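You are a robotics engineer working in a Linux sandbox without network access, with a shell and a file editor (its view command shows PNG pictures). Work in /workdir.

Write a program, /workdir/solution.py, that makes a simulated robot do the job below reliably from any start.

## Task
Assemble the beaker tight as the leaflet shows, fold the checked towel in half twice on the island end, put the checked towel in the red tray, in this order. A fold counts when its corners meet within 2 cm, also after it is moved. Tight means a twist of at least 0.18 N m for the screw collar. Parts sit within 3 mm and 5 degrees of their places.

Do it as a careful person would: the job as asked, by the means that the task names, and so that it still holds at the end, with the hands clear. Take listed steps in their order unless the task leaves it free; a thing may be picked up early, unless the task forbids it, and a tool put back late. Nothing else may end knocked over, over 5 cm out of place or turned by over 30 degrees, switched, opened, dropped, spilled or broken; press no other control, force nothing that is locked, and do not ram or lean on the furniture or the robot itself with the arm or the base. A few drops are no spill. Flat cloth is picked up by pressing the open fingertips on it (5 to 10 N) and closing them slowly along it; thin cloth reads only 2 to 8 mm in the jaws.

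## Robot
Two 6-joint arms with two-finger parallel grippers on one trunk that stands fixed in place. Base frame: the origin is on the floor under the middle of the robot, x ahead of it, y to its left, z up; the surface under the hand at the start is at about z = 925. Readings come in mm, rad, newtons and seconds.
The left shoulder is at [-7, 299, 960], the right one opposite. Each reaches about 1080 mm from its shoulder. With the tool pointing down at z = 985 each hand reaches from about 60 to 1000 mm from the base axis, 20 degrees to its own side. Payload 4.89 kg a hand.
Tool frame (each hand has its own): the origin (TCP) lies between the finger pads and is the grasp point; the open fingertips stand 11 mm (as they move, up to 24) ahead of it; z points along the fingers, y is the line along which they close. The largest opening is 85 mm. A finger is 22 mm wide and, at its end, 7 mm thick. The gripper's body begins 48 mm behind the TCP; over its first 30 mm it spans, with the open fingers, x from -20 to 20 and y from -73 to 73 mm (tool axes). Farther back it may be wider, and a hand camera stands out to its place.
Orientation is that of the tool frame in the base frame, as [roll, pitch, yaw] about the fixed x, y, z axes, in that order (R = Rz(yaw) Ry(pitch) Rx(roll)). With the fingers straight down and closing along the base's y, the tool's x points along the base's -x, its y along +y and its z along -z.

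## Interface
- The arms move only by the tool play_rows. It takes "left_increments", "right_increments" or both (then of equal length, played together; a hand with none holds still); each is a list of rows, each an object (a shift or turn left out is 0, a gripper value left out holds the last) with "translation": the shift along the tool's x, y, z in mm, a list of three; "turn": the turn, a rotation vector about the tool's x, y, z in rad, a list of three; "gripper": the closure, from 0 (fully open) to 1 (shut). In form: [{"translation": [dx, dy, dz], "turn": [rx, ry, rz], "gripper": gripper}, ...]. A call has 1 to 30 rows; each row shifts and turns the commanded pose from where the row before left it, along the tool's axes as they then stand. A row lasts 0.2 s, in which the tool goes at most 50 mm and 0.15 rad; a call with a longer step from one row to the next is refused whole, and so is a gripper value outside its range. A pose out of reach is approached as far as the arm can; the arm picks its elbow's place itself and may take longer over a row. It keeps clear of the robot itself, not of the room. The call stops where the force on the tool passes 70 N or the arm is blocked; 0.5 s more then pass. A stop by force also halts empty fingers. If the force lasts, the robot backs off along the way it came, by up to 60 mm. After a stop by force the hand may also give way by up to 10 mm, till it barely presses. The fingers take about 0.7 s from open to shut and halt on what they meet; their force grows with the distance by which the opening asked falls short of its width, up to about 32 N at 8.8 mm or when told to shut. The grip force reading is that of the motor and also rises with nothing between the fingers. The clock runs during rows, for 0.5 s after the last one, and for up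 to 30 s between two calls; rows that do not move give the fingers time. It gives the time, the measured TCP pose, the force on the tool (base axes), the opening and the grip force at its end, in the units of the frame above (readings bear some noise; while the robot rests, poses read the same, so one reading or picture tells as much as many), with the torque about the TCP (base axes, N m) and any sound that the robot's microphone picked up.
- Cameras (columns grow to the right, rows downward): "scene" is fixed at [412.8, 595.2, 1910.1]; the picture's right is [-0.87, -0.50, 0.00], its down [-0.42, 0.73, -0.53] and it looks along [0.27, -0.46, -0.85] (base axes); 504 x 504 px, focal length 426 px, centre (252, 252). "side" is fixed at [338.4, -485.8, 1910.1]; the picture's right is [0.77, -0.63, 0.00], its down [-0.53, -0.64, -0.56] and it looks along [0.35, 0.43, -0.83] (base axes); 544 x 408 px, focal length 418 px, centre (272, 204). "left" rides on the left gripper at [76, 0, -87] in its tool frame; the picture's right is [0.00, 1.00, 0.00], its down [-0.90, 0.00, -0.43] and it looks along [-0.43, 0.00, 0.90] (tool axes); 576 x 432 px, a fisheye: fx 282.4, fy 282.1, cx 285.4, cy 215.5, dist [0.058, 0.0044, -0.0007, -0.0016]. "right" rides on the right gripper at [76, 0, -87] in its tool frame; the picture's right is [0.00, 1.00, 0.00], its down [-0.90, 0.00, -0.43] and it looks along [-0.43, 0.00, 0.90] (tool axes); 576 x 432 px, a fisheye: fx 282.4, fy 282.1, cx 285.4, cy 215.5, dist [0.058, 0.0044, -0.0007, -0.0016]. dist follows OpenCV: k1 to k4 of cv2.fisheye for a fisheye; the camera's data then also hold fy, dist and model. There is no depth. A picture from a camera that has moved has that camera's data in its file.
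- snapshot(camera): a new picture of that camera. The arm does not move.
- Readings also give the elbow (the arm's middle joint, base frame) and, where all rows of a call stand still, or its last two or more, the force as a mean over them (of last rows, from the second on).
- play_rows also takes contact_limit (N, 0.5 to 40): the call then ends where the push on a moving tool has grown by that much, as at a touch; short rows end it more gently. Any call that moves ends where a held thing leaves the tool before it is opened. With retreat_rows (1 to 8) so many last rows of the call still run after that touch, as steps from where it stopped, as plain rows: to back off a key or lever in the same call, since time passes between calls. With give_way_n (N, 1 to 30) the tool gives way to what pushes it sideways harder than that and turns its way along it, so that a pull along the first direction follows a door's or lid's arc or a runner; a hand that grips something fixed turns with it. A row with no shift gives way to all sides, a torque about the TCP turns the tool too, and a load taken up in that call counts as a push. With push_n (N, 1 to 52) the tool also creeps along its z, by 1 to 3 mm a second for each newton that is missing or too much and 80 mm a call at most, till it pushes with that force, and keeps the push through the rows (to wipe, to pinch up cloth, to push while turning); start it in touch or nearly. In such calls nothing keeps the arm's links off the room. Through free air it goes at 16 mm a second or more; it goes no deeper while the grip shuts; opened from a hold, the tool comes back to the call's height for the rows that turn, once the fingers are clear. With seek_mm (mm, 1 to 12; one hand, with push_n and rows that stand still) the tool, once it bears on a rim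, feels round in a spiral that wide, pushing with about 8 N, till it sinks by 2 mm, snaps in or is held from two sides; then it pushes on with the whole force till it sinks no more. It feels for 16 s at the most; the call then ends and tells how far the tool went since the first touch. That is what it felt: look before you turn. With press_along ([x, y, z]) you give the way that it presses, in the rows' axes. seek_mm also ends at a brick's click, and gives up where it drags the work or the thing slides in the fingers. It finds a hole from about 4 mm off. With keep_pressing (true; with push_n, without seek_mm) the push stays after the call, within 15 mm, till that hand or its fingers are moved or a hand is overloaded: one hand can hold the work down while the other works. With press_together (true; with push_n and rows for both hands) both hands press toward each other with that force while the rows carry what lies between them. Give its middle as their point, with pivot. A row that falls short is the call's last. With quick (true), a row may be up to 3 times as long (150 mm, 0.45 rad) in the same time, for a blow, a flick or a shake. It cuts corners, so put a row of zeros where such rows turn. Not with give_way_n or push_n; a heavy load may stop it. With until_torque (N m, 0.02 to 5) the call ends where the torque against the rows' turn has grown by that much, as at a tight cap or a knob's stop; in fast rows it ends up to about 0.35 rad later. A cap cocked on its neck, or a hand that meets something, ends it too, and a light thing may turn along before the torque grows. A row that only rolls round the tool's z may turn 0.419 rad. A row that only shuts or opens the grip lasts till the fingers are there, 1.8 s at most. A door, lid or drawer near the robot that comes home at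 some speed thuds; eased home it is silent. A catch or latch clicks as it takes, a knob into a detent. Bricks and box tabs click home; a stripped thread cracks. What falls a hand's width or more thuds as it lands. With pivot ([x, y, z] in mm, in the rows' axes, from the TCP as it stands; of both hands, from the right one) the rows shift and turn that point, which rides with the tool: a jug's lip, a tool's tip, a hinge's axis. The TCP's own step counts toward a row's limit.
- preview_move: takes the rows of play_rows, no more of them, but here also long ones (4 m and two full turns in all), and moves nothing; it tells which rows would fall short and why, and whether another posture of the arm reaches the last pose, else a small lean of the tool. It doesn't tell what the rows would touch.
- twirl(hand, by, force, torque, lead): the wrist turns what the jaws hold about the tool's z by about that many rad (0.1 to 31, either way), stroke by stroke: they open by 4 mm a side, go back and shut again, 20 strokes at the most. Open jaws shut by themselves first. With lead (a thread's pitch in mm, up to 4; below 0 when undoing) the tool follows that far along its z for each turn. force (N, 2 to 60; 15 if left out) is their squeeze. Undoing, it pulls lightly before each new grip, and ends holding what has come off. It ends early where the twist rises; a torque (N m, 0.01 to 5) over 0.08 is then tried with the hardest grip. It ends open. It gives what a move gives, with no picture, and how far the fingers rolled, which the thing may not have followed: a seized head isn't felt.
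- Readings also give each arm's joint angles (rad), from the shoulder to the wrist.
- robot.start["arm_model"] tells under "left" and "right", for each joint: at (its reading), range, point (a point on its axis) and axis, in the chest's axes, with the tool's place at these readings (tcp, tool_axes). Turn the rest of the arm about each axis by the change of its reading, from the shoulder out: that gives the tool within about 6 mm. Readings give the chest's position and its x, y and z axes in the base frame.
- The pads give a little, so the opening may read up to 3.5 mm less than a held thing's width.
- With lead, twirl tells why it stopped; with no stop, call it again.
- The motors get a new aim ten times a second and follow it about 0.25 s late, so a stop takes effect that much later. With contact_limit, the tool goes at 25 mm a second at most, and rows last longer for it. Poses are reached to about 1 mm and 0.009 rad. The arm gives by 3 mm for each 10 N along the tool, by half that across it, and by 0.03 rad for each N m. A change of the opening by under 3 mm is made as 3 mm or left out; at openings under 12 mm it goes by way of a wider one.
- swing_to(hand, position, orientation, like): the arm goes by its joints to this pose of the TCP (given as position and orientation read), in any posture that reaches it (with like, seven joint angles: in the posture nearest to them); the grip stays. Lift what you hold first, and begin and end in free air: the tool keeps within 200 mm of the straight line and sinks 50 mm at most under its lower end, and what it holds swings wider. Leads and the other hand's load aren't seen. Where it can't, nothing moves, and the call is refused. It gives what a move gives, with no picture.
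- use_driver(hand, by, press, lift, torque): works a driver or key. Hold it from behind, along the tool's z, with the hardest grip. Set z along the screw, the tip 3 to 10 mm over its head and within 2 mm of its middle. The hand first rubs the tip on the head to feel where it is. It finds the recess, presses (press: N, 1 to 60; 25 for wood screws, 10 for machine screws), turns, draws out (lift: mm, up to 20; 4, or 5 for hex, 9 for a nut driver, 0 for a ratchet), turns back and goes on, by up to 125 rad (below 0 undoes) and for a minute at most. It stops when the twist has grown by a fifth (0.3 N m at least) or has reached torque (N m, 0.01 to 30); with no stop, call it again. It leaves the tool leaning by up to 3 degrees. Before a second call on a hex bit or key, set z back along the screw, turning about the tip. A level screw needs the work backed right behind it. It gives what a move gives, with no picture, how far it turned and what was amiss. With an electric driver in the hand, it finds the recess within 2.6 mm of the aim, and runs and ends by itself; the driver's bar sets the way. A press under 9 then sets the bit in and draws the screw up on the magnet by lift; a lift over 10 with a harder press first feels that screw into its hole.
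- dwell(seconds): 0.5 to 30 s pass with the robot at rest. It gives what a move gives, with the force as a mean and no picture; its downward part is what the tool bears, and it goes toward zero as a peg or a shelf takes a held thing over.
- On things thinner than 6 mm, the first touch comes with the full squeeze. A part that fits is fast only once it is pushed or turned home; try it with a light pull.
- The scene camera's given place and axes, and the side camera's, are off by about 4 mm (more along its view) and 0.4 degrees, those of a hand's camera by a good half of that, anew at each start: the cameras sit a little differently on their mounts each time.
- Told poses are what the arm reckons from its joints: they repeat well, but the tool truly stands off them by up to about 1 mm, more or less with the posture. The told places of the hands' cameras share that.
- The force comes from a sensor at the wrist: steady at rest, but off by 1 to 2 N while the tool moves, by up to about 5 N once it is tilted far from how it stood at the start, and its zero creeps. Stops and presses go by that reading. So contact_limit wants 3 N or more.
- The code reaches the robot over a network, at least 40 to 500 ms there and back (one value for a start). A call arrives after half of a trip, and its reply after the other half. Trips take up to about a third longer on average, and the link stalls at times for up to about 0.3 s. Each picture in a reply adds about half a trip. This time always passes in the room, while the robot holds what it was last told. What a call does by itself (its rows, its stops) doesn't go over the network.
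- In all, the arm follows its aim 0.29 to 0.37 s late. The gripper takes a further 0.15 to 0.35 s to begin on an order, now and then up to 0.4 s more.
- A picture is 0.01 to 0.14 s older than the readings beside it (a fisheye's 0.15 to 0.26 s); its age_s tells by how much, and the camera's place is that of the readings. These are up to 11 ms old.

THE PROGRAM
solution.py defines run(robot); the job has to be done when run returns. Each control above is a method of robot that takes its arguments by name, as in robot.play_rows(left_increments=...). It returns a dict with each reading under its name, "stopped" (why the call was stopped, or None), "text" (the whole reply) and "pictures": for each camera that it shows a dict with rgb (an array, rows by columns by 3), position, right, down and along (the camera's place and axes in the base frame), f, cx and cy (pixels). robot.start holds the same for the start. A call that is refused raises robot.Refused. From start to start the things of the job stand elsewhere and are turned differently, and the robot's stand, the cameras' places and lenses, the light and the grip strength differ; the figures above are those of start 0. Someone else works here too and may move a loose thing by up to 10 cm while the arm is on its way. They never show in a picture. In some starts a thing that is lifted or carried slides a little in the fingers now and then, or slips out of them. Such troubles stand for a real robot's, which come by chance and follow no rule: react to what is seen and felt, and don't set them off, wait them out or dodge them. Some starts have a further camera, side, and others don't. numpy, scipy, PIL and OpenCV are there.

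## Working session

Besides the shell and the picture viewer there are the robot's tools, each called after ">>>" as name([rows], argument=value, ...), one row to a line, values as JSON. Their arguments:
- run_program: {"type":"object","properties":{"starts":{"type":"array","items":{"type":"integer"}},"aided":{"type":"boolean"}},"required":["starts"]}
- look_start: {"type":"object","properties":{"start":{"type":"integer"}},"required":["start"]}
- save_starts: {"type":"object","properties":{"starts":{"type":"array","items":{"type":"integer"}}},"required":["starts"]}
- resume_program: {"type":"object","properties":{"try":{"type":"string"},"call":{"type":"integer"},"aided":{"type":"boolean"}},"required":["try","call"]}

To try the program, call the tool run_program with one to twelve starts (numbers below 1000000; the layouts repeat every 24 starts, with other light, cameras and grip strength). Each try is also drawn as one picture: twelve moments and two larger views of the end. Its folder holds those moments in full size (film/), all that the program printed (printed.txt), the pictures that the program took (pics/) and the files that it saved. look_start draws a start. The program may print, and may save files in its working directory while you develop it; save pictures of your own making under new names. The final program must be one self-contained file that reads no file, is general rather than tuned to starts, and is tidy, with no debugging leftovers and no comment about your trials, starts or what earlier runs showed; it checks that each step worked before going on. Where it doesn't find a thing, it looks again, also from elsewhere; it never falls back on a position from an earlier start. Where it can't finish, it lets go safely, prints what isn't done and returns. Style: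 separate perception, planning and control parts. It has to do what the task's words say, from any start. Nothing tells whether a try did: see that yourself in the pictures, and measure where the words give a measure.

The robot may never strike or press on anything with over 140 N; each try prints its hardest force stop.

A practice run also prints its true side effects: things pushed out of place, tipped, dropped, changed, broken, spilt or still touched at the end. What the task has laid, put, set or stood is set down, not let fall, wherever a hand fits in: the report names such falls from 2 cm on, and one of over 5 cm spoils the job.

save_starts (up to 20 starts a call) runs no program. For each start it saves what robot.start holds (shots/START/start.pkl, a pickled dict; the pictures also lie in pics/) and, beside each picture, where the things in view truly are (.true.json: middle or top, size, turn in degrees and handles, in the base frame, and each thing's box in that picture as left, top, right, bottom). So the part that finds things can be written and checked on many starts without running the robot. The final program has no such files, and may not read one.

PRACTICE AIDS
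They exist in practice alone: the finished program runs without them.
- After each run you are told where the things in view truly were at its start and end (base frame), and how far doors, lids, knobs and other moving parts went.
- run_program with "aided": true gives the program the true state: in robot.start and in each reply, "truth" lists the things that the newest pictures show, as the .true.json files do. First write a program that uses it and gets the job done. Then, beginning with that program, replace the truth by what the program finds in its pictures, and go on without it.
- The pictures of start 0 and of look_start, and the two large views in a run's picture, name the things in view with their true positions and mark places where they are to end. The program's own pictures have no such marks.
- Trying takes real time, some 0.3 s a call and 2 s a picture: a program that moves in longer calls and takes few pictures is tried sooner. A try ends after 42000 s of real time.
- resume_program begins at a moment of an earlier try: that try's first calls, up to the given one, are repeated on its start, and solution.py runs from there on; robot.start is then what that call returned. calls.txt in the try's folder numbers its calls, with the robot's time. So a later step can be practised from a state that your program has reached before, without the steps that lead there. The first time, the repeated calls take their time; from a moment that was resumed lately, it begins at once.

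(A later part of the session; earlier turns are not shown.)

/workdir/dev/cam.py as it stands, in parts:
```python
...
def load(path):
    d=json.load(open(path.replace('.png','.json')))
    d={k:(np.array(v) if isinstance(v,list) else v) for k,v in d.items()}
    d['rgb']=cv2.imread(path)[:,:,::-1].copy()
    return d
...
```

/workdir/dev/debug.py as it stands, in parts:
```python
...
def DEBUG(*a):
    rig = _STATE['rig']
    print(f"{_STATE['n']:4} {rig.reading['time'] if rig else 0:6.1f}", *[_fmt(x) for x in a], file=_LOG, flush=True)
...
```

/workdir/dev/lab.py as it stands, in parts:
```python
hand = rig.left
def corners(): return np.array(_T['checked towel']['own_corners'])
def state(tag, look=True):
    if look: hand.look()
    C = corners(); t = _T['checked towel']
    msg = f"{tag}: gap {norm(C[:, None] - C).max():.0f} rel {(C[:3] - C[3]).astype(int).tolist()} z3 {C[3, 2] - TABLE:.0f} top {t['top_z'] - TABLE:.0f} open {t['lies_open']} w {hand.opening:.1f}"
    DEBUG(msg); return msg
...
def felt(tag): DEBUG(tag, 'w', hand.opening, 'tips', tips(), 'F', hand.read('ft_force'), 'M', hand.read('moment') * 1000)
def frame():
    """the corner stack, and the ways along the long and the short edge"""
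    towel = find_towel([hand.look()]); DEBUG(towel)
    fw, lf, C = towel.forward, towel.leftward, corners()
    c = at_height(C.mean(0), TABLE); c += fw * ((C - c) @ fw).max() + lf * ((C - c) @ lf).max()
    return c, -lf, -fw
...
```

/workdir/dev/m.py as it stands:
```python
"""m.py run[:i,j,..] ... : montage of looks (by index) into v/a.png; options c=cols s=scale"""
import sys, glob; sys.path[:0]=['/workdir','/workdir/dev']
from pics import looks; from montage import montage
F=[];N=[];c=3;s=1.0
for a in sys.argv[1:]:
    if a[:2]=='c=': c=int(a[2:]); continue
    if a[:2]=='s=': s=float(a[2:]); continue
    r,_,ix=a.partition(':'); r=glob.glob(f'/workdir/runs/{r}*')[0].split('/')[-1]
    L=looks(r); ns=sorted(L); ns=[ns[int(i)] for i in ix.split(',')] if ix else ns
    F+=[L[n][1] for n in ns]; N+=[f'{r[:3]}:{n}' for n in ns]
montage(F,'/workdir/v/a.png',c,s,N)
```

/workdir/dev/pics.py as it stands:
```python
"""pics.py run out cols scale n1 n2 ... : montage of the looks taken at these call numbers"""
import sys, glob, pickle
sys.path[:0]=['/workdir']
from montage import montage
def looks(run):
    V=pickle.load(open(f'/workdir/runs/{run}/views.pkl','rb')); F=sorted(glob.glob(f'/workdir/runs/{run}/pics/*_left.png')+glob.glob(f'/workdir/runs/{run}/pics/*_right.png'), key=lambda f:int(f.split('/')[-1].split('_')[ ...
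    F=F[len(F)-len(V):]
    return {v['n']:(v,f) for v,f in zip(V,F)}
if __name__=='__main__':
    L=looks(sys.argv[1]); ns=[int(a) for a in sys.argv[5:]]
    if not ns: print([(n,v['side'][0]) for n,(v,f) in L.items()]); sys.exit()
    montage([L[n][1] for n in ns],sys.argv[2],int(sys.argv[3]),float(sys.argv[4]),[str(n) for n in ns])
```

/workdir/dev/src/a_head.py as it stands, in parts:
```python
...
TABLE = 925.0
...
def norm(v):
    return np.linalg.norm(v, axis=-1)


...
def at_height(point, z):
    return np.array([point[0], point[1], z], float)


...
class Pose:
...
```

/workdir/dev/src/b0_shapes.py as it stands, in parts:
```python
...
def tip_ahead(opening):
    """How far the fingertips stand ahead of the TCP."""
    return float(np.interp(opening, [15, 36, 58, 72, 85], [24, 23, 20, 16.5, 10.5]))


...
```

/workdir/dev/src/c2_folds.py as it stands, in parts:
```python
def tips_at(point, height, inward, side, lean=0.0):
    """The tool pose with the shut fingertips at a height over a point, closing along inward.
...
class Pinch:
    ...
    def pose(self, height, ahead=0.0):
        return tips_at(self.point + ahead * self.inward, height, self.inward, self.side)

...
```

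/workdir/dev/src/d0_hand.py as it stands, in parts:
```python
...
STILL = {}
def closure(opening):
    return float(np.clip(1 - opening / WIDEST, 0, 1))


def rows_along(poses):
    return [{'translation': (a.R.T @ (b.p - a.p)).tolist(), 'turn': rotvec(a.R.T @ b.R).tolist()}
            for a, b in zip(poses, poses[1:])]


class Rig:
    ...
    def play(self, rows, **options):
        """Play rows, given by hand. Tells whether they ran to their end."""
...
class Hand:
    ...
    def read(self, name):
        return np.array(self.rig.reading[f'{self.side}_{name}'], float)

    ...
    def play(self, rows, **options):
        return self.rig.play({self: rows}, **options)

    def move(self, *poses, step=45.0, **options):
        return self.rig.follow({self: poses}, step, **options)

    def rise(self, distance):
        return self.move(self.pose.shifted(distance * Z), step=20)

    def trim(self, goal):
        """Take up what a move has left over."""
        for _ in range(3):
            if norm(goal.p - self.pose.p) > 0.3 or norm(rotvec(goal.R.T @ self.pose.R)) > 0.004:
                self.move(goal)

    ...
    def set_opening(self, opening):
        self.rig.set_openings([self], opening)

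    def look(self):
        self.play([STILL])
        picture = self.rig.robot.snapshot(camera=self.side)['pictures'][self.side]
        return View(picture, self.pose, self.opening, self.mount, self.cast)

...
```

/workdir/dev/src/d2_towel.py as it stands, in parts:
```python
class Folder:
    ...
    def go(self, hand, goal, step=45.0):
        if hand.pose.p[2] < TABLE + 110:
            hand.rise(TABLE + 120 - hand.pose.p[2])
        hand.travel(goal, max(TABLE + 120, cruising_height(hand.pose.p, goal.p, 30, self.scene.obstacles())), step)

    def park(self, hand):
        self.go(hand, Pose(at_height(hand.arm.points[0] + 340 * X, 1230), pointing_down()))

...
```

View /workdir/v/a.png

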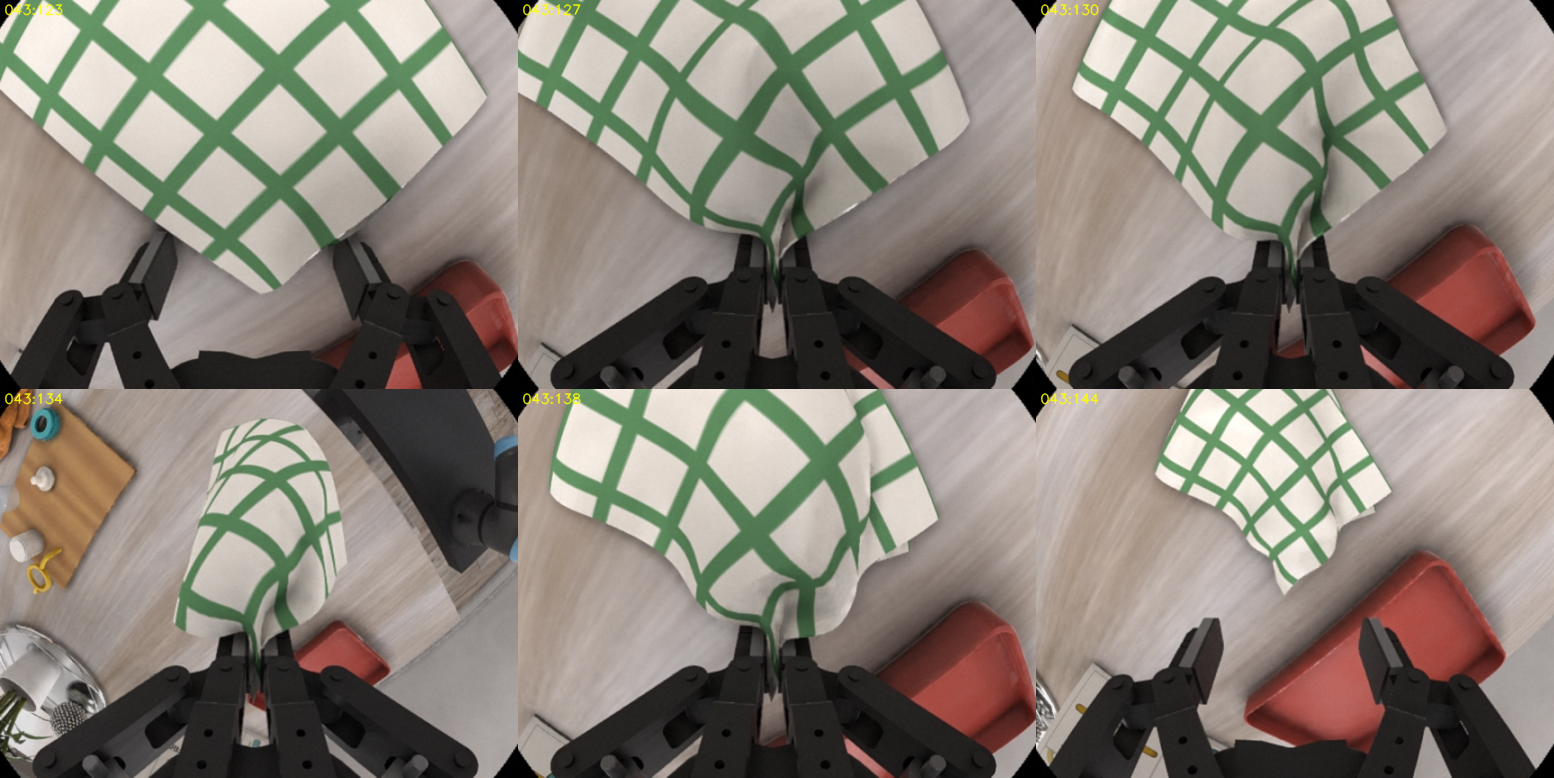

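```bash
cd /workdir
cat >> dev/lab.py <<'E'
def astride(point, inward, side, height, w, drop, w0, hand=hand):
    """inner fingertip at the point, outer one lower by drop"""
    R = tips_at(point, 0, inward, side, drop / max(w, 30)).R
    inner = R @ [0, np.sign(R[:, 1] @ inward) * w / 2, tip_ahead(w0)]
    return Pose(at_height(point, TABLE + height) - inner, R)
def share(inward, hand=hand):
    """load on the inner finger minus that on the outer one"""
    F, M = hand.read('ft_force'), 1000 * hand.read('moment')
    M = M - np.cross(tip_ahead(hand.opening) * hand.pose.axis, F)
    return (M @ np.cross(inward, Z)) / (hand.opening / 2 + 3)
def sweep_in(edge, inward, side, w, drop, push=12, out=4, slide=0.0, stages=1, want=0.0, hand=hand, step=3.3):
    point = edge + (w - out) * inward
    A = lambda h, o=w, d=None, back=0: astride(point - back * inward, inward, side, h, o, drop if d is None else d, w, hand)
    hand.set_opening(w); job.go(hand, A(60)); hand.move(A(28), step=10); hand.trim(A(24)); hand.move(A(6 + drop), step=8)
    hand.play([STILL] * 7, push_n=push); felt('pressed'); DEBUG('share', share(inward, hand))
    for _ in range(4):
        off = share(inward, hand) - want
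        if abs(off) < 0.3 * push: break
        new = drop + np.clip(0.1 * off, -1, 1)
        hand.play(rows_along([A(0), A(0, d=new)]) + [STILL] * 4, push_n=push); drop = new
        felt('leaned'); DEBUG('share', share(inward, hand), 'drop', drop)
    hand.look()
    ws = np.r_[np.linspace(w, 12, int((w - 12) / step) + 1), 5]
    rows = rows_along([A(0, o, back=slide * (w - o)) for o in ws])
    rows = [dict(row, gripper=closure(o if o > 6 else 0)) for row, o in zip(rows, ws[1:])]
    for part in np.array_split(np.arange(len(rows)), stages):
        hand.play([rows[k] for k in part] + [STILL] * 2, push_n=push); felt('closing'); DEBUG('share', share(inward, hand))
        if stages > 1: state('stage')
    hand.set_opening(0)
    return point - slide * (w - 5) * inward
def tip(w=80, drop=3.0, slant=np.pi / 4, inset=0, lay=True, flip=True, stroke=None, low=14, **k):
    c, long, short = frame(); job.park(rig.right); state('start', False)
    far = c + 210 * long + 148 * short
    inward = np.cos(slant) * long + np.sin(slant) * short
    point = sweep_in(c + inset * short, inward, -1, w, drop, **k); print(state('shut'))
    trail = far - (c + inset * short + (w - 4) * inward); h = norm(trail)
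    at = lambda p, z: tips_at(p, z, inward, -1)
    hand.move(at(point, 35), step=8); state('35')
    hand.move(*[at(point + a * trail, z * h) for a, z in ((0.3, 0.62), (0.7, 1.0), (0.85, 1.35))], step=12); print(state('hang'))
    if norm(corners()[:, None] - corners()).max() > 70 or not lay: return
    top = point + 0.85 * trail
    if flip: trail = trail - 2 * (trail @ inward) * inward; top = top + 120 * -Y * 0
    end = top - trail if not flip else top - 0.5 * trail
    hand.move(*[at(end + a * trail, z * h) for a, z in ((1, 1.35), (1, 1.12), (0.845, 0.96), (0.44, 0.65), (0.1, 0.28))], at(end, low), step=10); state('laid')
    hand.set_opening(30); state('open')
    way = inward if flip else -inward
    hand.move(at(end + (stroke or w + 10) * way, low), step=8); state('stroked')
    hand.rise(100); print(state('end'))
E
cat > dev/queue.txt <<'E'
026_start0 110 tip(stages=4)
038_start9 116 tip(stages=4)
E
```

```text
(no output)
```

>>> resume_program(try="026_start0", call=110, aided=true)

```text
start 0: the program ran to its end; ended at 284 s after 48 calls; force stops 0; side effects: none; picture: runs/044_start0/film.png
truly, at the start (base frame, mm): beaker cup middle [552.0, -256.0, 990.0], turned 13.0 degrees; handle ring middle [827.0, -219.0, 958.0], turned -179.0 degrees; spout middle [670.0, -317.0, 957.0], turned 119.0 degrees; screw collar middle [589.0, -374.0, 948.0], turned -77.0 degrees; spout cover middle [766.0, -387.0, 959.0], turned -73.0 degrees; checked towel middle [700.0, 63.0, 926.0], its own corners [[551.0, 267.0, 926.0], [550.0, -144.0, 926.0], [850.0, -144.0, 926.0], [848.0, 267.0, 926.0]], 100% lying open; island end top [640.0, -62.0, 925.0], turned -90.0 degrees; tray top [630.0, 393.0, 929.0], turned -87.0 degrees
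truly, at the end (base frame, mm): beaker cup middle [436.0, -402.0, 978.0], turned 13.0 degrees; handle ring middle [827.0, -219.0, 958.0], turned -179.0 degrees; spout middle [670.0, -317.0, 957.0], turned 119.0 degrees; screw collar middle [589.0, -374.0, 948.0], turned -77.0 degrees; spout cover middle [766.0, -387.0, 959.0], turned -73.0 degrees; checked towel middle [434.0, -23.0, 937.0], its own corners [[339.0, -66.0, 940.0], [332.0, -69.0, 948.0], [329.0, -74.0, 938.0], [362.0, -51.0, 942.0]], 23% lying open; island end top [640.0, -62.0, 925.0], turned -90.0 degrees; tray top [630.0, 393.0, 929.0], turned -87.0 degrees; orange t-shirt middle [661.0, -539.0, 955.0], its own corners (two of the hem, then the upper outer ends) [[629.0, -550.0, 934.0], [655.0, -557.0, 926.0], [719.0, -625.0, 926.0], [634.0, -439.0, 927.0]], the middle of its top edge [705.0, -522.0, 927.0], 21% lying open
shut: gap 26 rel [[-2, 3, 3], [-4, 5, 3], [0, 5, 26]] z3 2 top 42 open 0.23 w 6.9
hang: gap 27 rel [[-2, 3, 3], [-4, 5, 3], [-2, 3, 27]] z3 245 top 286 open 0.11 w 6.9
end: gap 40 rel [[-23, -15, -2], [-30, -18, 6], [-33, -23, -4]] z3 17 top 40 open 0.23 w 30.0
```

>>> resume_program(try="038_start9", call=116, aided=true)

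```text
start 9: the program ran to its end; ended at 312 s after 47 calls; force stops 0; side effects: none; picture: runs/045_start9/film.png
truly, at the start (base frame, mm): beaker cup middle [603.0, -184.0, 990.0], turned 162.0 degrees; handle ring middle [796.0, -356.0, 949.0], turned 12.0 degrees; spout middle [603.0, -383.0, 957.0], turned -59.0 degrees; screw collar middle [596.0, -299.0, 948.0], turned -18.0 degrees; spout cover middle [807.0, -214.0, 959.0], turned -42.0 degrees; checked towel middle [696.0, 77.0, 926.0], its own corners [[550.0, 284.0, 926.0], [543.0, -128.0, 926.0], [843.0, -132.0, 926.0], [847.0, 279.0, 926.0]], 100% lying open; island end top [640.0, -62.0, 925.0], turned -90.0 degrees; tray top [675.0, 408.0, 929.0], turned -96.0 degrees
truly, at the end (base frame, mm): beaker cup middle [413.0, -395.0, 978.0], turned 165.0 degrees; handle ring middle [796.0, -356.0, 949.0], turned 12.0 degrees; spout middle [603.0, -383.0, 957.0], turned -59.0 degrees; screw collar middle [596.0, -299.0, 948.0], turned -18.0 degrees; spout cover middle [807.0, -214.0, 959.0], turned -42.0 degrees; checked towel middle [406.0, 12.0, 936.0], its own corners [[328.0, -46.0, 940.0], [313.0, -56.0, 943.0], [315.0, -68.0, 947.0], [352.0, -26.0, 946.0]], 24% lying open; island end top [640.0, -62.0, 925.0], turned -90.0 degrees; tray top [675.0, 408.0, 929.0], turned -96.0 degrees; orange t-shirt middle [661.0, -539.0, 955.0], its own corners (two of the hem, then the upper outer ends) [[629.0, -550.0, 934.0], [655.0, -557.0, 926.0], [719.0, -625.0, 926.0], [634.0, -439.0, 927.0]], the middle of its top edge [705.0, -522.0, 927.0], 21% lying open; drying board middle [679.0, -277.0, 957.0], turned -91.0 degrees
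truly, parts that move: island top drawer slides from 0 (shut) to 428 (open) mm: 0 at the start, 0 to 0 on the way, 0 at the end; island second drawer slides from 0 (shut) to 428 (open) mm: 0 at the start, 0 to 0 on the way, 0 at the end
shut: gap 13 rel [[-2, 3, 7], [-2, 3, 9], [-1, 3, 13]] z3 3 top 42 open 0.22 w 4.4
hang: gap 13 rel [[-3, 3, 8], [-2, 3, 10], [-1, 2, 13]] z3 246 top 285 open 0.11 w 4.4
end: gap 56 rel [[-24, -20, -6], [-39, -30, -3], [-37, -42, 1]] z3 21 top 39 open 0.24 w 29.6
```

```bash
cd /workdir && cut -c13-150 runs/044_start0/log.txt runs/045_start9/log.txt; python dev/m.py 044:2,3,4,5,-4,-3,-2,-1 045:2,3,4,5 c=4 s=0.75
```

```text
026_start0 110 tip(stages=4)
[[449, -6], [606, -6], [592, 205], [449, 206]] size [149.9 211.6] fill 0.97 stray 0 whole True
start: gap 13 rel [[-2, -1, 2], [-5, 1, 3], [-8, -3, 10]] z3 1 top 20 open 0.27 w 29.7
pressed w 81.90 tips (2.90, 0.10) F [-1.6  1.3 12.1] M [ 130. -160.    0.]
share -4.84
leaned w 81.90 tips (2.90, 0.10) F [-2.9  1.  12.1] M [ 40. -40.  10.]
share -1.76 drop 2.52
closing w 60.90 tips (1.60, -0.30) F [ 2.4  3.4 10.9] M [ 160. -130.  -60.]
share -3.97
stage: gap 17 rel [[-2, 3, 1], [-4, 6, 2], [-2, 4, 16]] z3 1 top 30 open 0.27 w 60.9
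closing w 44.40 tips (2.10, 0.10) F [ 3.7  4.2 12.3] M [ 190. -160.  -30.]
share -5.47
stage: gap 18 rel [[-1, 3, 2], [-3, 7, 2], [-1, 6, 17]] z3 1 top 34 open 0.26 w 44.4
closing w 26.40 tips (2.50, 0.50) F [ 3.6  4.3 12.4] M [ 200. -170.  -70.]
share -9.42
stage: gap 21 rel [[-2, 3, 3], [-4, 6, 3], [-1, 6, 20]] z3 1 top 36 open 0.25 w 26.4
closing w 6.90 tips (2.70, 2.10) F [ 1.6  2.6 11.6] M [ 20. -20. -10.]
share 3.06
stage: gap 26 rel [[-2, 3, 3], [-4, 5, 3], [0, 5, 26]] z3 2 top 42 open 0.23 w 6.9
shut: gap 26 rel [[-2, 3, 3], [-4, 5, 3], [0, 5, 26]] z3 2 top 42 open 0.23 w 6.9
35: gap 27 rel [[-2, 2, 4], [-4, 5, 4], [-2, 3, 27]] z3 30 top 71 open 0.23 w 6.9
hang: gap 27 rel [[-2, 3, 3], [-4, 5, 3], [-2, 3, 27]] z3 245 top 286 open 0.11 w 6.9
laid: gap 27 rel [[-2, 2, 3], [-4, 5, 3], [-2, 3, 27]] z3 14 top 54 open 0.19 w 6.9
open: gap 44 rel [[-5, 7, 3], [-5, 9, 4], [-16, -1, 41]] z3 19 top 60 open 0.2 w 30.0
stroked: gap 42 rel [[-24, -15, -6], [-36, -21, -4], [-33, -23, -5]] z3 17 top 40 open 0.23 w 30.0
end: gap 40 rel [[-23, -15, -2], [-30, -18, 6], [-33, -23, -4]] z3 17 top 40 open 0.23 w 30.0
end; real s 254.20
038_start9 116 tip(stages=4)
[[423, 8], [576, 4], [576, 221], [423, 221]] size [153. 215.] fill 1.00 stray 0 whole True
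start: gap 7 rel [[-3, 1, 1], [1, 2, 3], [0, 2, 7]] z3 1 top 16 open 0.27 w 30.4
pressed w 82.40 tips (3.00, 0.20) F [-2.6  2.7 11.8] M [-140.   40.   10.]
share 2.76
closing w 60.00 tips (2.10, -0.50) F [ 3.2  3.1 11.5] M [ 10. -20. -20.]
share 1.69
stage: gap 6 rel [[-2, 2, 2], [-1, 1, 3], [-1, 1, 6]] z3 1 top 24 open 0.26 w 60.0
closing w 43.20 tips (2.60, 0.10) F [ 4.6  3.3 12.2] M [ 40. -70. -50.]
share 1.20
stage: gap 8 rel [[-3, 3, 2], [-1, 2, 4], [-1, 2, 8]] z3 1 top 37 open 0.25 w 43.2
closing w 25.20 tips (2.80, 0.50) F [ 2.3  3.2 11.3] M [-30. -60.   0.]
share 2.87
stage: gap 13 rel [[-4, 5, 6], [-3, 4, 9], [-1, 3, 13]] z3 1 top 41 open 0.24 w 25.2
closing w 4.40 tips (2.60, 2.20) F [ 1.1  3.7 11.5] M [-150.  -10.   10.]
share 29.06
stage: gap 13 rel [[-2, 3, 7], [-2, 3, 9], [-1, 3, 13]] z3 3 top 42 open 0.22 w 4.4
shut: gap 13 rel [[-2, 3, 7], [-2, 3, 9], [-1, 3, 13]] z3 3 top 42 open 0.22 w 4.4
35: gap 14 rel [[-3, 3, 8], [-3, 3, 10], [-2, 2, 14]] z3 30 top 69 open 0.22 w 4.4
hang: gap 13 rel [[-3, 3, 8], [-2, 3, 10], [-1, 2, 13]] z3 246 top 285 open 0.11 w 4.4
laid: gap 13 rel [[-3, 3, 7], [-2, 2, 10], [-1, 2, 13]] z3 14 top 53 open 0.2 w 4.4
open: gap 31 rel [[0, 7, 12], [-2, 8, 15], [4, 3, 31]] z3 14 top 53 open 0.22 w 29.6
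stroked: gap 61 rel [[-24, -20, -6], [-41, -33, -7], [-40, -46, -5]] z3 21 top 39 open 0.24 w 29.6
end: gap 56 rel [[-24, -20, -6], [-39, -30, -3], [-37, -42, 1]] z3 21 top 39 open 0.24 w 29.6
end; real s 286.73
```

View /workdir/v/a.png

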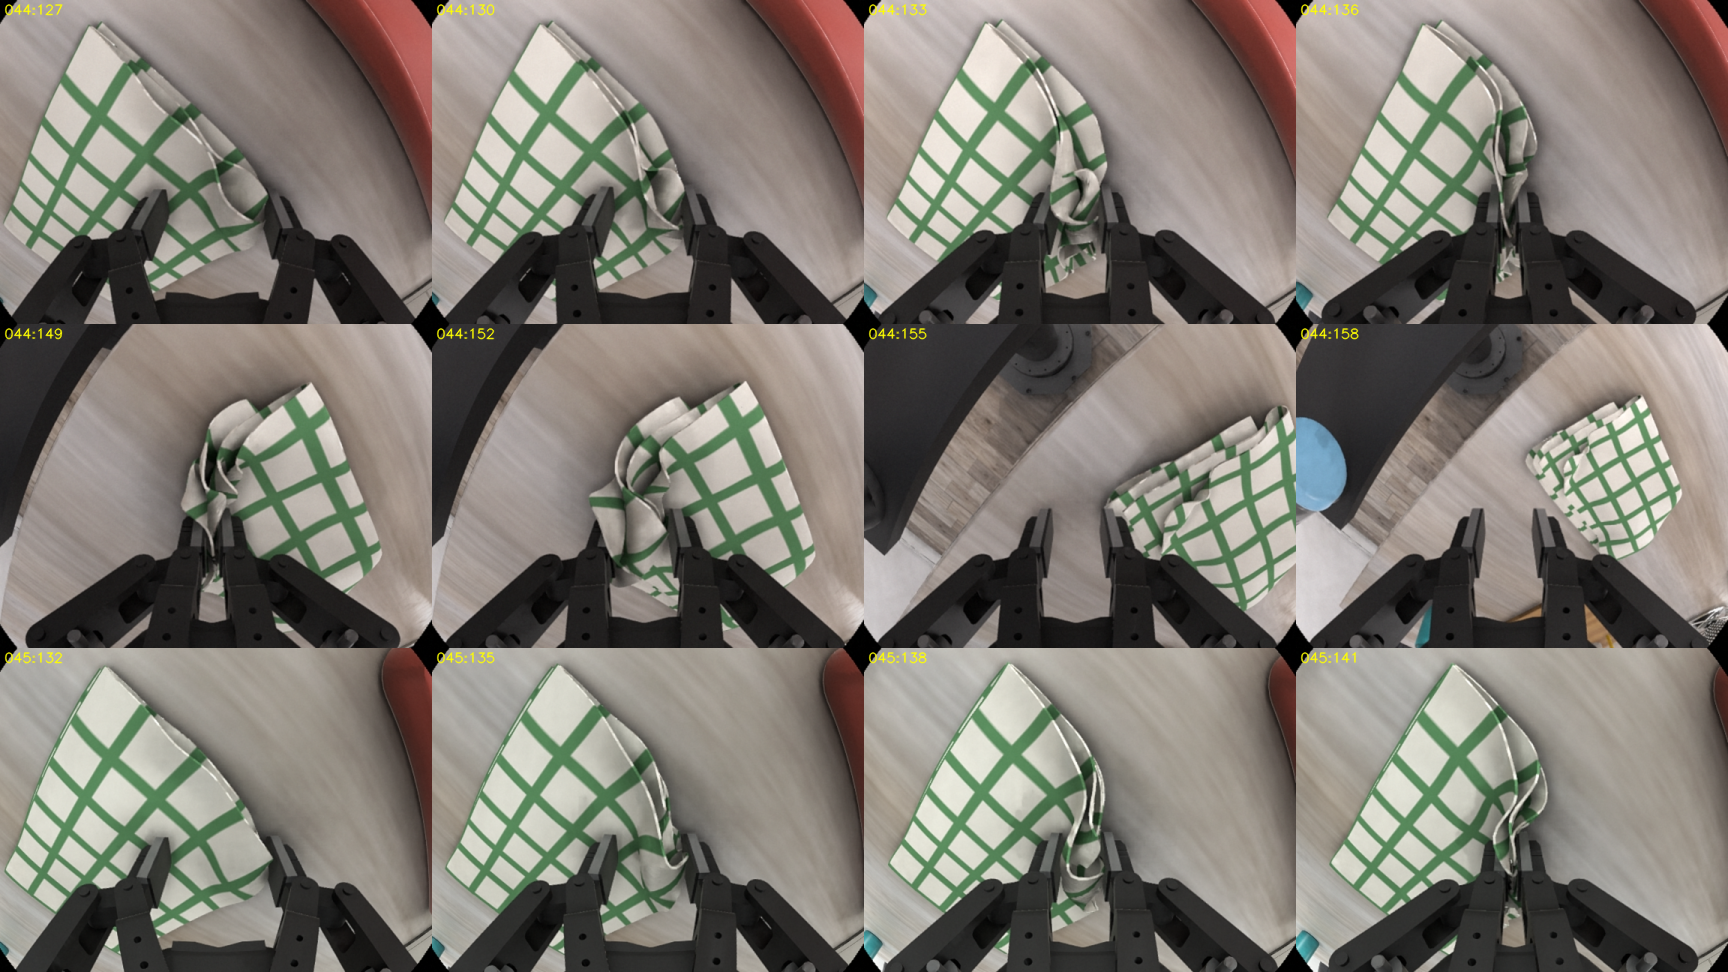

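```bash
cd /workdir
ls shots; python - <<'E'
import json,glob,numpy as np
for s in range(14):
    T={}
    for f in glob.glob(f'/workdir/shots/{s}/pics/*.true.json'):
        d=json.load(open(f)); d=d if isinstance(d,list) else d.get('things',d)
        for t in (d if isinstance(d,list) else d.values()):
            if isinstance(t,dict) and 'name' in t: T.setdefault(t['name'],t)
    if not T: continue
    if s==0: print({k:{a:b for a,b in v.items() if a not in('box','name')} for k,v in T.items() if k in('island end','tray','red tray','drying board','beaker leaflet')})
    g=lambda n:(T[n].get('centre') or T[n].get('top'))[:2] if n in T else None
    C=np.array(T['checked towel']['own_corners'])[:,:2]
    print(s,'isl',g('island end'),'tray',g('tray') or g('red tray'),[v for k,v in (T.get('tray') or T.get('red tray')).items() if 'turn' in k or 'yaw' in k],'board',g('drying board'),'towel',C.astype(int).tolist(),'leaf',g('beaker leaflet'))
E
```

```text
0
1
10
11
12
13
2
3
4
5
6
7
8
9
{'island end': {'top': [640.0, -62.0, 925.0], 'size': [1200.0, 730.0], 'yaw': -90.0}, 'tray': {'top': [630.0, 393.0, 929.0], 'size': [202.0, 282.0], 'yaw': -87.0}}
0 isl [640.0, -62.0] tray [630.0, 393.0] [-87.0] board None towel [[551, 267], [550, -144], [850, -144], [848, 267]] leaf None
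1 isl [690.0, -113.0] tray [693.0, 371.0] [-90.0] board None towel [[574, 220], [579, -192], [879, -188], [871, 224]] leaf None
2 isl [640.0, -12.0] tray [672.0, 436.0] [-93.0] board [695.0, -224.0] towel [[536, 332], [517, -79], [817, -92], [833, 319]] leaf None
3 isl [740.0, -13.0] tray [805.0, 442.0] [-91.0] board None towel [[670, 313], [673, -98], [973, -95], [967, 316]] leaf None
4 isl [690.0, -62.0] tray [709.0, 400.0] [-98.0] board None towel [[602, 284], [573, -127], [872, -148], [899, 263]] leaf None
5 isl [690.0, -212.0] tray [720.0, 247.0] [-91.0] board None towel [[618, 110], [641, -301], [940, -284], [916, 127]] leaf None
6 isl [640.0, -212.0] tray [694.0, 249.0] [-97.0] board [708.0, -422.0] towel [[551, 118], [550, -294], [850, -294], [848, 117]] leaf None
7 isl [740.0, -113.0] tray [695.0, 359.0] [-85.0] board None towel [[651, 217], [650, -194], [950, -194], [948, 217]] leaf None
8 isl [740.0, -113.0] tray [718.0, 354.0] [-89.0] board [773.0, -337.0] towel [[651, 217], [650, -194], [950, -194], [948, 217]] leaf None
9 isl [640.0, -62.0] tray [675.0, 408.0] [-96.0] board None towel [[550, 284], [543, -128], [843, -132], [847, 279]] leaf None
10 isl [690.0, -212.0] tray [623.0, 261.0] [-86.0] board [750.0, -433.0] towel [[601, 117], [600, -294], [900, -294], [898, 117]] leaf None
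11 isl [690.0, -113.0] tray [682.0, 350.0] [-86.0] board None towel [[569, 235], [564, -176], [863, -180], [867, 232]] leaf None
12 isl [640.0, -62.0] tray [663.0, 391.0] [-90.0] board None towel [[577, 278], [572, -133], [872, -136], [874, 275]] leaf None
13 isl [690.0, -62.0] tray [690.0, 390.0] [-86.0] board None towel [[601, 267], [600, -144], [900, -144], [898, 267]] leaf None
```

```bash
cd /workdir && for s in 025_start1 026_start4 026_start6 026_start10; do echo == $s; grep "true\|pinch" runs/$s/log.txt | tail -5 | cut -c1-230; done; grep -n "def lay_in_tray" -A28 runs/026_start4/solution.py | cut -c1-170
```

```text
== 025_start1
 331  542.0     true [[661, 222, 928], [663, -192, 940], [669, -195, 926], [660, 223, 926]] d03 2 d12 16 d01 414 d23 418 d02 417 d13 415 top 940.0
 340  564.2 pinch left 6.70 [ 604.  -175.8]
 355  593.6     true [[662, 155, 928], [652, 161, 928], [656, 155, 938], [661, 155, 926]] d03 2 d12 12 d01 12 d23 13 d02 12 d13 11 top 940.0
 364  616.1 pinch left 7.30 [600.9 135. ]
 383  657.6 true [[618, 421, 931], [605, 416, 931], [609, 420, 938], [620, 422, 930]] d03 2 d12 9 d01 14 d23 14 d02 11 d13 16 top 949.0
== 026_start4
 103  221.2     true [[695, 275, 928], [662, -136, 940], [662, -141, 926], [694, 275, 926]] d03 2 d12 15 d01 412 d23 417 d02 417 d13 412 top 940.0
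 112  249.9 pinch left 6.00 [ 603.9 -115.4]
 127  285.0     true [[691, 210, 928], [684, 217, 928], [681, 212, 940], [690, 210, 926]] d03 2 d12 13 d01 10 d23 17 d02 16 d13 9 top 943.0
 136  308.3 pinch left 6.90 [627.6 195.6]
 154  352.6 true [[642, 481, 931], [627, 476, 931], [629, 476, 940], [644, 482, 930]] d03 2 d12 9 d01 16 d23 19 d02 17 d13 18 top 950.0
== 026_start6
  86  160.9     true [[604, 119, 928], [602, -296, 932], [602, -297, 926], [602, 120, 926]] d03 3 d12 6 d01 415 d23 417 d02 416 d13 416 top 932.0
  95  184.8 pinch right 7.20 [ 534.7 -276.8]
 110  216.1     true [[603, 53, 928], [600, 56, 928], [600, 51, 931], [601, 53, 926]] d03 3 d12 6 d01 4 d23 5 d02 5 d13 4 top 943.0
 119  240.0 pinch left 7.50 [542.4  33.4]
 138  280.5 true [[620, 327, 932], [612, 327, 932], [612, 327, 933], [621, 327, 930]] d03 2 d12 1 d01 8 d23 9 d02 8 d13 9 top 949.0
== 026_start10
  82  152.1     true [[640, 119, 928], [638, -296, 940], [642, -300, 926], [640, 119, 926]] d03 2 d12 15 d01 415 d23 419 d02 419 d13 415 top 940.0
  91  171.2 pinch right 6.30 [ 577.6 -279.6]
 106  201.6     true [[643, 51, 928], [635, 58, 929], [638, 51, 940], [643, 51, 926]] d03 2 d12 13 d01 11 d23 15 d02 13 d13 11 top 943.0
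 115  224.0 pinch left 6.90 [585.   31.6]
 134  263.4 true [[541, 321, 931], [528, 315, 932], [530, 318, 939], [543, 323, 930]] d03 3 d12 8 d01 14 d23 17 d02 14 d13 17 top 949.0
1545:    def lay_in_tray(self, towel):
1546-        """Take the folded towel by its open end and lay it lengthwise in the tray."""
1547-        hand, scene = self.rig.left, self.scene
1548-        self.park(self.rig.right)
1549-        pinch = Pinch(towel.corners[2], -towel.leftward, -1, towel.size[0] / 2 - 10, -1, 54, 0.16, 5)
1550-        self.pinch({hand: pinch}, 10)
1551-        self.carry({hand: [pinch.pose(LIFTING[0][1])]}, 8)
1552-        self.carry({hand: [pinch.pose(height, ahead) for ahead, height in LIFTING[1:]]}, 12)
1553-        for _ in range(2):
1554-            way = laying_way(scene.tray, pinch.side, hand.arm)
1555-            middle = scene.tray.centre + 10 * np.cross(Z, way)
1556-            poses = [tips_at(middle + ahead * way, height, way, pinch.side) for ahead, height in LAYING]
1557-            hand.travel(poses[0], poses[0].p[2], 15)
1558-            scene.tray = find_tray([hand.look()], way) or scene.tray
1559-        self.carry({hand: poses[1:]}, 8)
1560-        self.let_go({hand: (tips_of(poses[-1]), (way, pinch.side))}, -way, 20, 36)
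1561-
1562-    def finish(self):
1563-        towel = self.survey(np.array([720.0, 50, TABLE]))
1564-        self.fold_away(towel)
1565-        towel = self.survey(at_height(tips_of(self.rig.left.pose) + tips_of(self.rig.right.pose), 0) / 2 - 75 * X)
1566-        self.fold_across(towel)
1567-        towel = self.survey(towel.centre + 55 * towel.leftward)
1568-        self.lay_in_tray(towel)
1569-        self.look_at(self.rig.left, self.scene.tray.centre, 330)
1570-        DEBUG('final', find_towel([self.rig.left.look()], TABLE + 10), self.scene.tray)
1571-
1572-
1573-# ======================================================================================================
```

```bash
cd /workdir && grep -n "^LIFTING\|^LAYING" runs/026_start4/solution.py; grep -n "def let_go" -A16 runs/026_start4/solution.py | cut -c1-150; cat >> dev/lab.py <<'E'
def end(w=50, inset=65, drop=3.0, opening=36, stroke=20, low=12, iron=True, **k):
    c, long, short = frame(); job.park(rig.right); s0 = state('start', False)
    point = sweep_in(c + inset * short, long, -1, w, drop, **k); state('shut')
    h = 210 - (w - 4)
    at = lambda a, z: tips_at(point + a * h * long, z, long, -1)
    hand.move(at(0, 30), step=8); state('30')
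    hand.move(*[at(a, z * h) for a, z in ((0.3, 0.62), (0.7, 1.0), (0.9, 1.45))], step=12); s1 = state('hang')
    if norm(corners()[:, None] - corners()).max() > 90: print(s0, s1); return
    hand.move(*[at(a + 0.2, z * h) for a, z in ((1, 1.45), (1, 1.15), (0.845, 0.96), (0.44, 0.65), (0.1, 0.28))], at(0.1, low), step=10); state('laid')
    hand.set_opening(opening); state('open')
    hand.move(at(0.1 - stroke / h, low), step=8); state('stroked')
    hand.rise(100); s2 = state('end')
    print(s0[:50], '|', s1[:13], '|', s2)
E
cat > dev/queue.txt <<'E'
026_start0 110 end()
038_start9 116 end()
E
```

```text
961:LIFTING = [(0, 40), (60, 120), (130, 190), (140, 235)]
962:LAYING = [(100, 235), (100, 185), (75, 160), (10, 105), (-50, 45), (-63, 20)]
1498:    def let_go(self, tips, inward, height, opening):
1499-        """Open the fingers, and stroke the end of the cloth out flat with them. tips gives points and camera sides."""
1500-        self.rig.set_openings(tips, opening)
1501-        self.rig.follow({hand: [tips_at(point + 46 * inward, height, *axes)] for hand, (point, axes) in tips.items()}, 8)
1502-        self.rig.follow({hand: [hand.pose.shifted(100 * Z)] for hand in tips}, 15)
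1503-
1504-    def fold(self, pinches, length, drag, layers):
1505-        """Pinch an edge, draw the towel straight, and lay that edge on the opposite one."""
1506-        self.pinch(pinches, 3 + 2 * layers)
1507-        low, spread = 10 + 12 * layers, 4 * (len(pinches) - 1)
1508-        for pinch in pinches.values():
1509-            pinch.corner = pinch.corner - spread * pinch.along
1510-        self.carry({hand: [pinch.pose(low + 6, -10)] for hand, pinch in pinches.items()}, 8)
1511-        self.carry({hand: [pinch.pose(low, -drag)] for hand, pinch in pinches.items()}, 10)
1512-        run = length - 39 - 2 * layers
1513-        self.carry({hand: [pinch.pose(height, ahead - drag) for ahead, height in rising(run)]
1514-                    for hand, pinch in pinches.items()}, 12)
```

>>> resume_program(try="026_start0", call=110, aided=true)

```text
start 0: the program ran to its end; ended at 248 s after 23 calls; force stops 0; side effects: du towel is still touched; picture: runs/046_start0/film.png
truly, at the start (base frame, mm): beaker cup middle [552.0, -256.0, 990.0], turned 13.0 degrees; handle ring middle [827.0, -219.0, 958.0], turned -179.0 degrees; spout middle [670.0, -317.0, 957.0], turned 119.0 degrees; screw collar middle [589.0, -374.0, 948.0], turned -77.0 degrees; spout cover middle [766.0, -387.0, 959.0], turned -73.0 degrees; checked towel middle [700.0, 63.0, 926.0], its own corners [[551.0, 267.0, 926.0], [550.0, -144.0, 926.0], [850.0, -144.0, 926.0], [848.0, 267.0, 926.0]], 100% lying open; island end top [640.0, -62.0, 925.0], turned -90.0 degrees; tray top [630.0, 393.0, 929.0], turned -87.0 degrees
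truly, at the end (base frame, mm): beaker cup middle [436.0, -402.0, 978.0], turned 13.0 degrees; handle ring middle [827.0, -219.0, 958.0], turned -179.0 degrees; spout middle [670.0, -317.0, 957.0], turned 119.0 degrees; screw collar middle [589.0, -374.0, 948.0], turned -77.0 degrees; spout cover middle [766.0, -387.0, 959.0], turned -73.0 degrees; checked towel middle [530.0, 13.0, 1071.0], its own corners [[587.0, 30.0, 1177.0], [588.0, 26.0, 1185.0], [587.0, -5.0, 1195.0], [553.0, 15.0, 971.0]], 10% lying open; island end top [640.0, -62.0, 925.0], turned -90.0 degrees; tray top [630.0, 393.0, 929.0], turned -87.0 degrees; orange t-shirt middle [661.0, -539.0, 955.0], its own corners (two of the hem, then the upper outer ends) [[629.0, -550.0, 934.0], [655.0, -557.0, 926.0], [719.0, -625.0, 926.0], [634.0, -439.0, 927.0]], the middle of its top edge [705.0, -522.0, 927.0], 21% lying open; drying board middle [700.0, -283.0, 957.0], turned -90.0 degrees
start: gap 13 rel [[-2, -1, 2], [-5, 1, 3], [-8, -3, 10]] z3 1 top 20 open 0.27 w 29.7 hang: gap 227 rel [[35, 17, 206], [36, 14, 214], [35, -18, 224]] z3 46 top 273 open 0.1 w 12.0
```

>>> resume_program(try="038_start9", call=116, aided=true)

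```text
start 9: the program ran to its end; ended at 297 s after 36 calls; force stops 0; side effects: none; picture: runs/047_start9/film.png
truly, at the start (base frame, mm): beaker cup middle [603.0, -184.0, 990.0], turned 162.0 degrees; handle ring middle [796.0, -356.0, 949.0], turned 12.0 degrees; spout middle [603.0, -383.0, 957.0], turned -59.0 degrees; screw collar middle [596.0, -299.0, 948.0], turned -18.0 degrees; spout cover middle [807.0, -214.0, 959.0], turned -42.0 degrees; checked towel middle [696.0, 77.0, 926.0], its own corners [[550.0, 284.0, 926.0], [543.0, -128.0, 926.0], [843.0, -132.0, 926.0], [847.0, 279.0, 926.0]], 100% lying open; island end top [640.0, -62.0, 925.0], turned -90.0 degrees; tray top [675.0, 408.0, 929.0], turned -96.0 degrees
truly, at the end (base frame, mm): beaker cup middle [413.0, -395.0, 978.0], turned 165.0 degrees; handle ring middle [796.0, -356.0, 949.0], turned 12.0 degrees; spout middle [603.0, -383.0, 957.0], turned -59.0 degrees; screw collar middle [596.0, -299.0, 948.0], turned -18.0 degrees; spout cover middle [807.0, -214.0, 959.0], turned -42.0 degrees; checked towel middle [512.0, 101.0, 931.0], its own corners [[561.0, 194.0, 927.0], [564.0, 204.0, 930.0], [565.0, 206.0, 934.0], [564.0, 176.0, 926.0]], 26% lying open; island end top [640.0, -62.0, 925.0], turned -90.0 degrees; tray top [675.0, 408.0, 929.0], turned -96.0 degrees; red tray middle [675.0, 408.0, 942.0], turned -96.0 degrees; island top drawer middle [705.0, 286.0, 764.0], slid to 0.0 (shut 0.0, open 428.0); orange t-shirt middle [661.0, -539.0, 955.0], its own corners (two of the hem, then the upper outer ends) [[629.0, -550.0, 934.0], [655.0, -557.0, 926.0], [719.0, -625.0, 926.0], [634.0, -439.0, 927.0]], the middle of its top edge [705.0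, -522.0, 927.0], 21% lying open; drying board middle [679.0, -277.0, 957.0], turned -91.0 degrees
truly, parts that move: island top drawer slides from 0 (shut) to 428 (open) mm: 0 at the start, 0 to 0 on the way, 0 at the end; island second drawer slides from 0 (shut) to 428 (open) mm: 0 at the start, 0 to 0 on the way, 0 at the end
start: gap 7 rel [[-3, 1, 1], [1, 2, 3], [0, 2, 7] | hang: gap 57  | end: gap 31 rel [[-3, 18, 1], [0, 28, 4], [1, 30, 8]] z3 1 top 30 open 0.26 w 36.0
```

```bash
cd /workdir && cut -c13-150 runs/046_start0/log.txt runs/047_start9/log.txt | grep -v size; python dev/m.py 046:2,4,6,-1 047:2,4,6,-1 c=4 s=0.75
```

```text
026_start0 110 end()
start: gap 13 rel [[-2, -1, 2], [-5, 1, 3], [-8, -3, 10]] z3 1 top 20 open 0.27 w 29.7
pressed w 50.40 tips (2.70, -0.10) F [-3.   0.4 12.2] M [ 90. 100. 110.]
share -3.39
closing w 12.30 tips (2.90, 1.70) F [ 0.4  3.9 11.2] M [-170.   40.    0.]
share 25.80
shut: gap 38 rel [[5, 5, 13], [1, 1, 22], [8, -25, 27]] z3 21 top 48 open 0.23 w 12.3
30: gap 77 rel [[-14, -12, 41], [-14, -22, 53], [-6, -46, 61]] z3 1 top 62 open 0.25 w 12.0
hang: gap 227 rel [[35, 17, 206], [36, 14, 214], [35, -18, 224]] z3 46 top 273 open 0.1 w 12.0
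end; real s 112.33
038_start9 116 end()
start: gap 7 rel [[-3, 1, 1], [1, 2, 3], [0, 2, 7]] z3 1 top 16 open 0.27 w 30.4
pressed w 48.40 tips (2.80, 0.10) F [-1.6  1.3 13.1] M [-30. 100. -10.]
share 1.58
closing w 6.40 tips (3.00, 2.40) F [-1.2  3.7 10.6] M [-100.  -10.   30.]
share 26.13
shut: gap 40 rel [[2, 2, 11], [-6, 18, 23], [-5, 15, 37]] z3 5 top 44 open 0.23 w 6.4
30: gap 46 rel [[2, 6, 14], [-1, 17, 26], [-5, 15, 43]] z3 23 top 66 open 0.23 w 5.2
hang: gap 57 rel [[3, 6, 15], [3, 14, 24], [-7, -29, 49]] z3 234 top 283 open 0.09 w 5.2
laid: gap 69 rel [[3, 6, 15], [2, 14, 25], [-24, -38, 52]] z3 10 top 62 open 0.23 w 5.2
open: gap 50 rel [[-3, 16, 7], [-2, 27, 16], [2, 20, 46]] z3 1 top 52 open 0.25 w 36.0
stroked: gap 37 rel [[-3, 17, 1], [0, 30, 8], [0, 33, 17]] z3 1 top 39 open 0.25 w 36.0
end: gap 31 rel [[-3, 18, 1], [0, 28, 4], [1, 30, 8]] z3 1 top 30 open 0.26 w 36.0
end; real s 178.82Traceback (most recent call last):
  File "/workdir/dev/m.py", line 9, in <module>
    L=looks(r); ns=sorted(L); ns=[ns[int(i)] for i in ix.split(',')] if ix else ns
                                  ~~^^^^^^^^
IndexError: list index out of range
```

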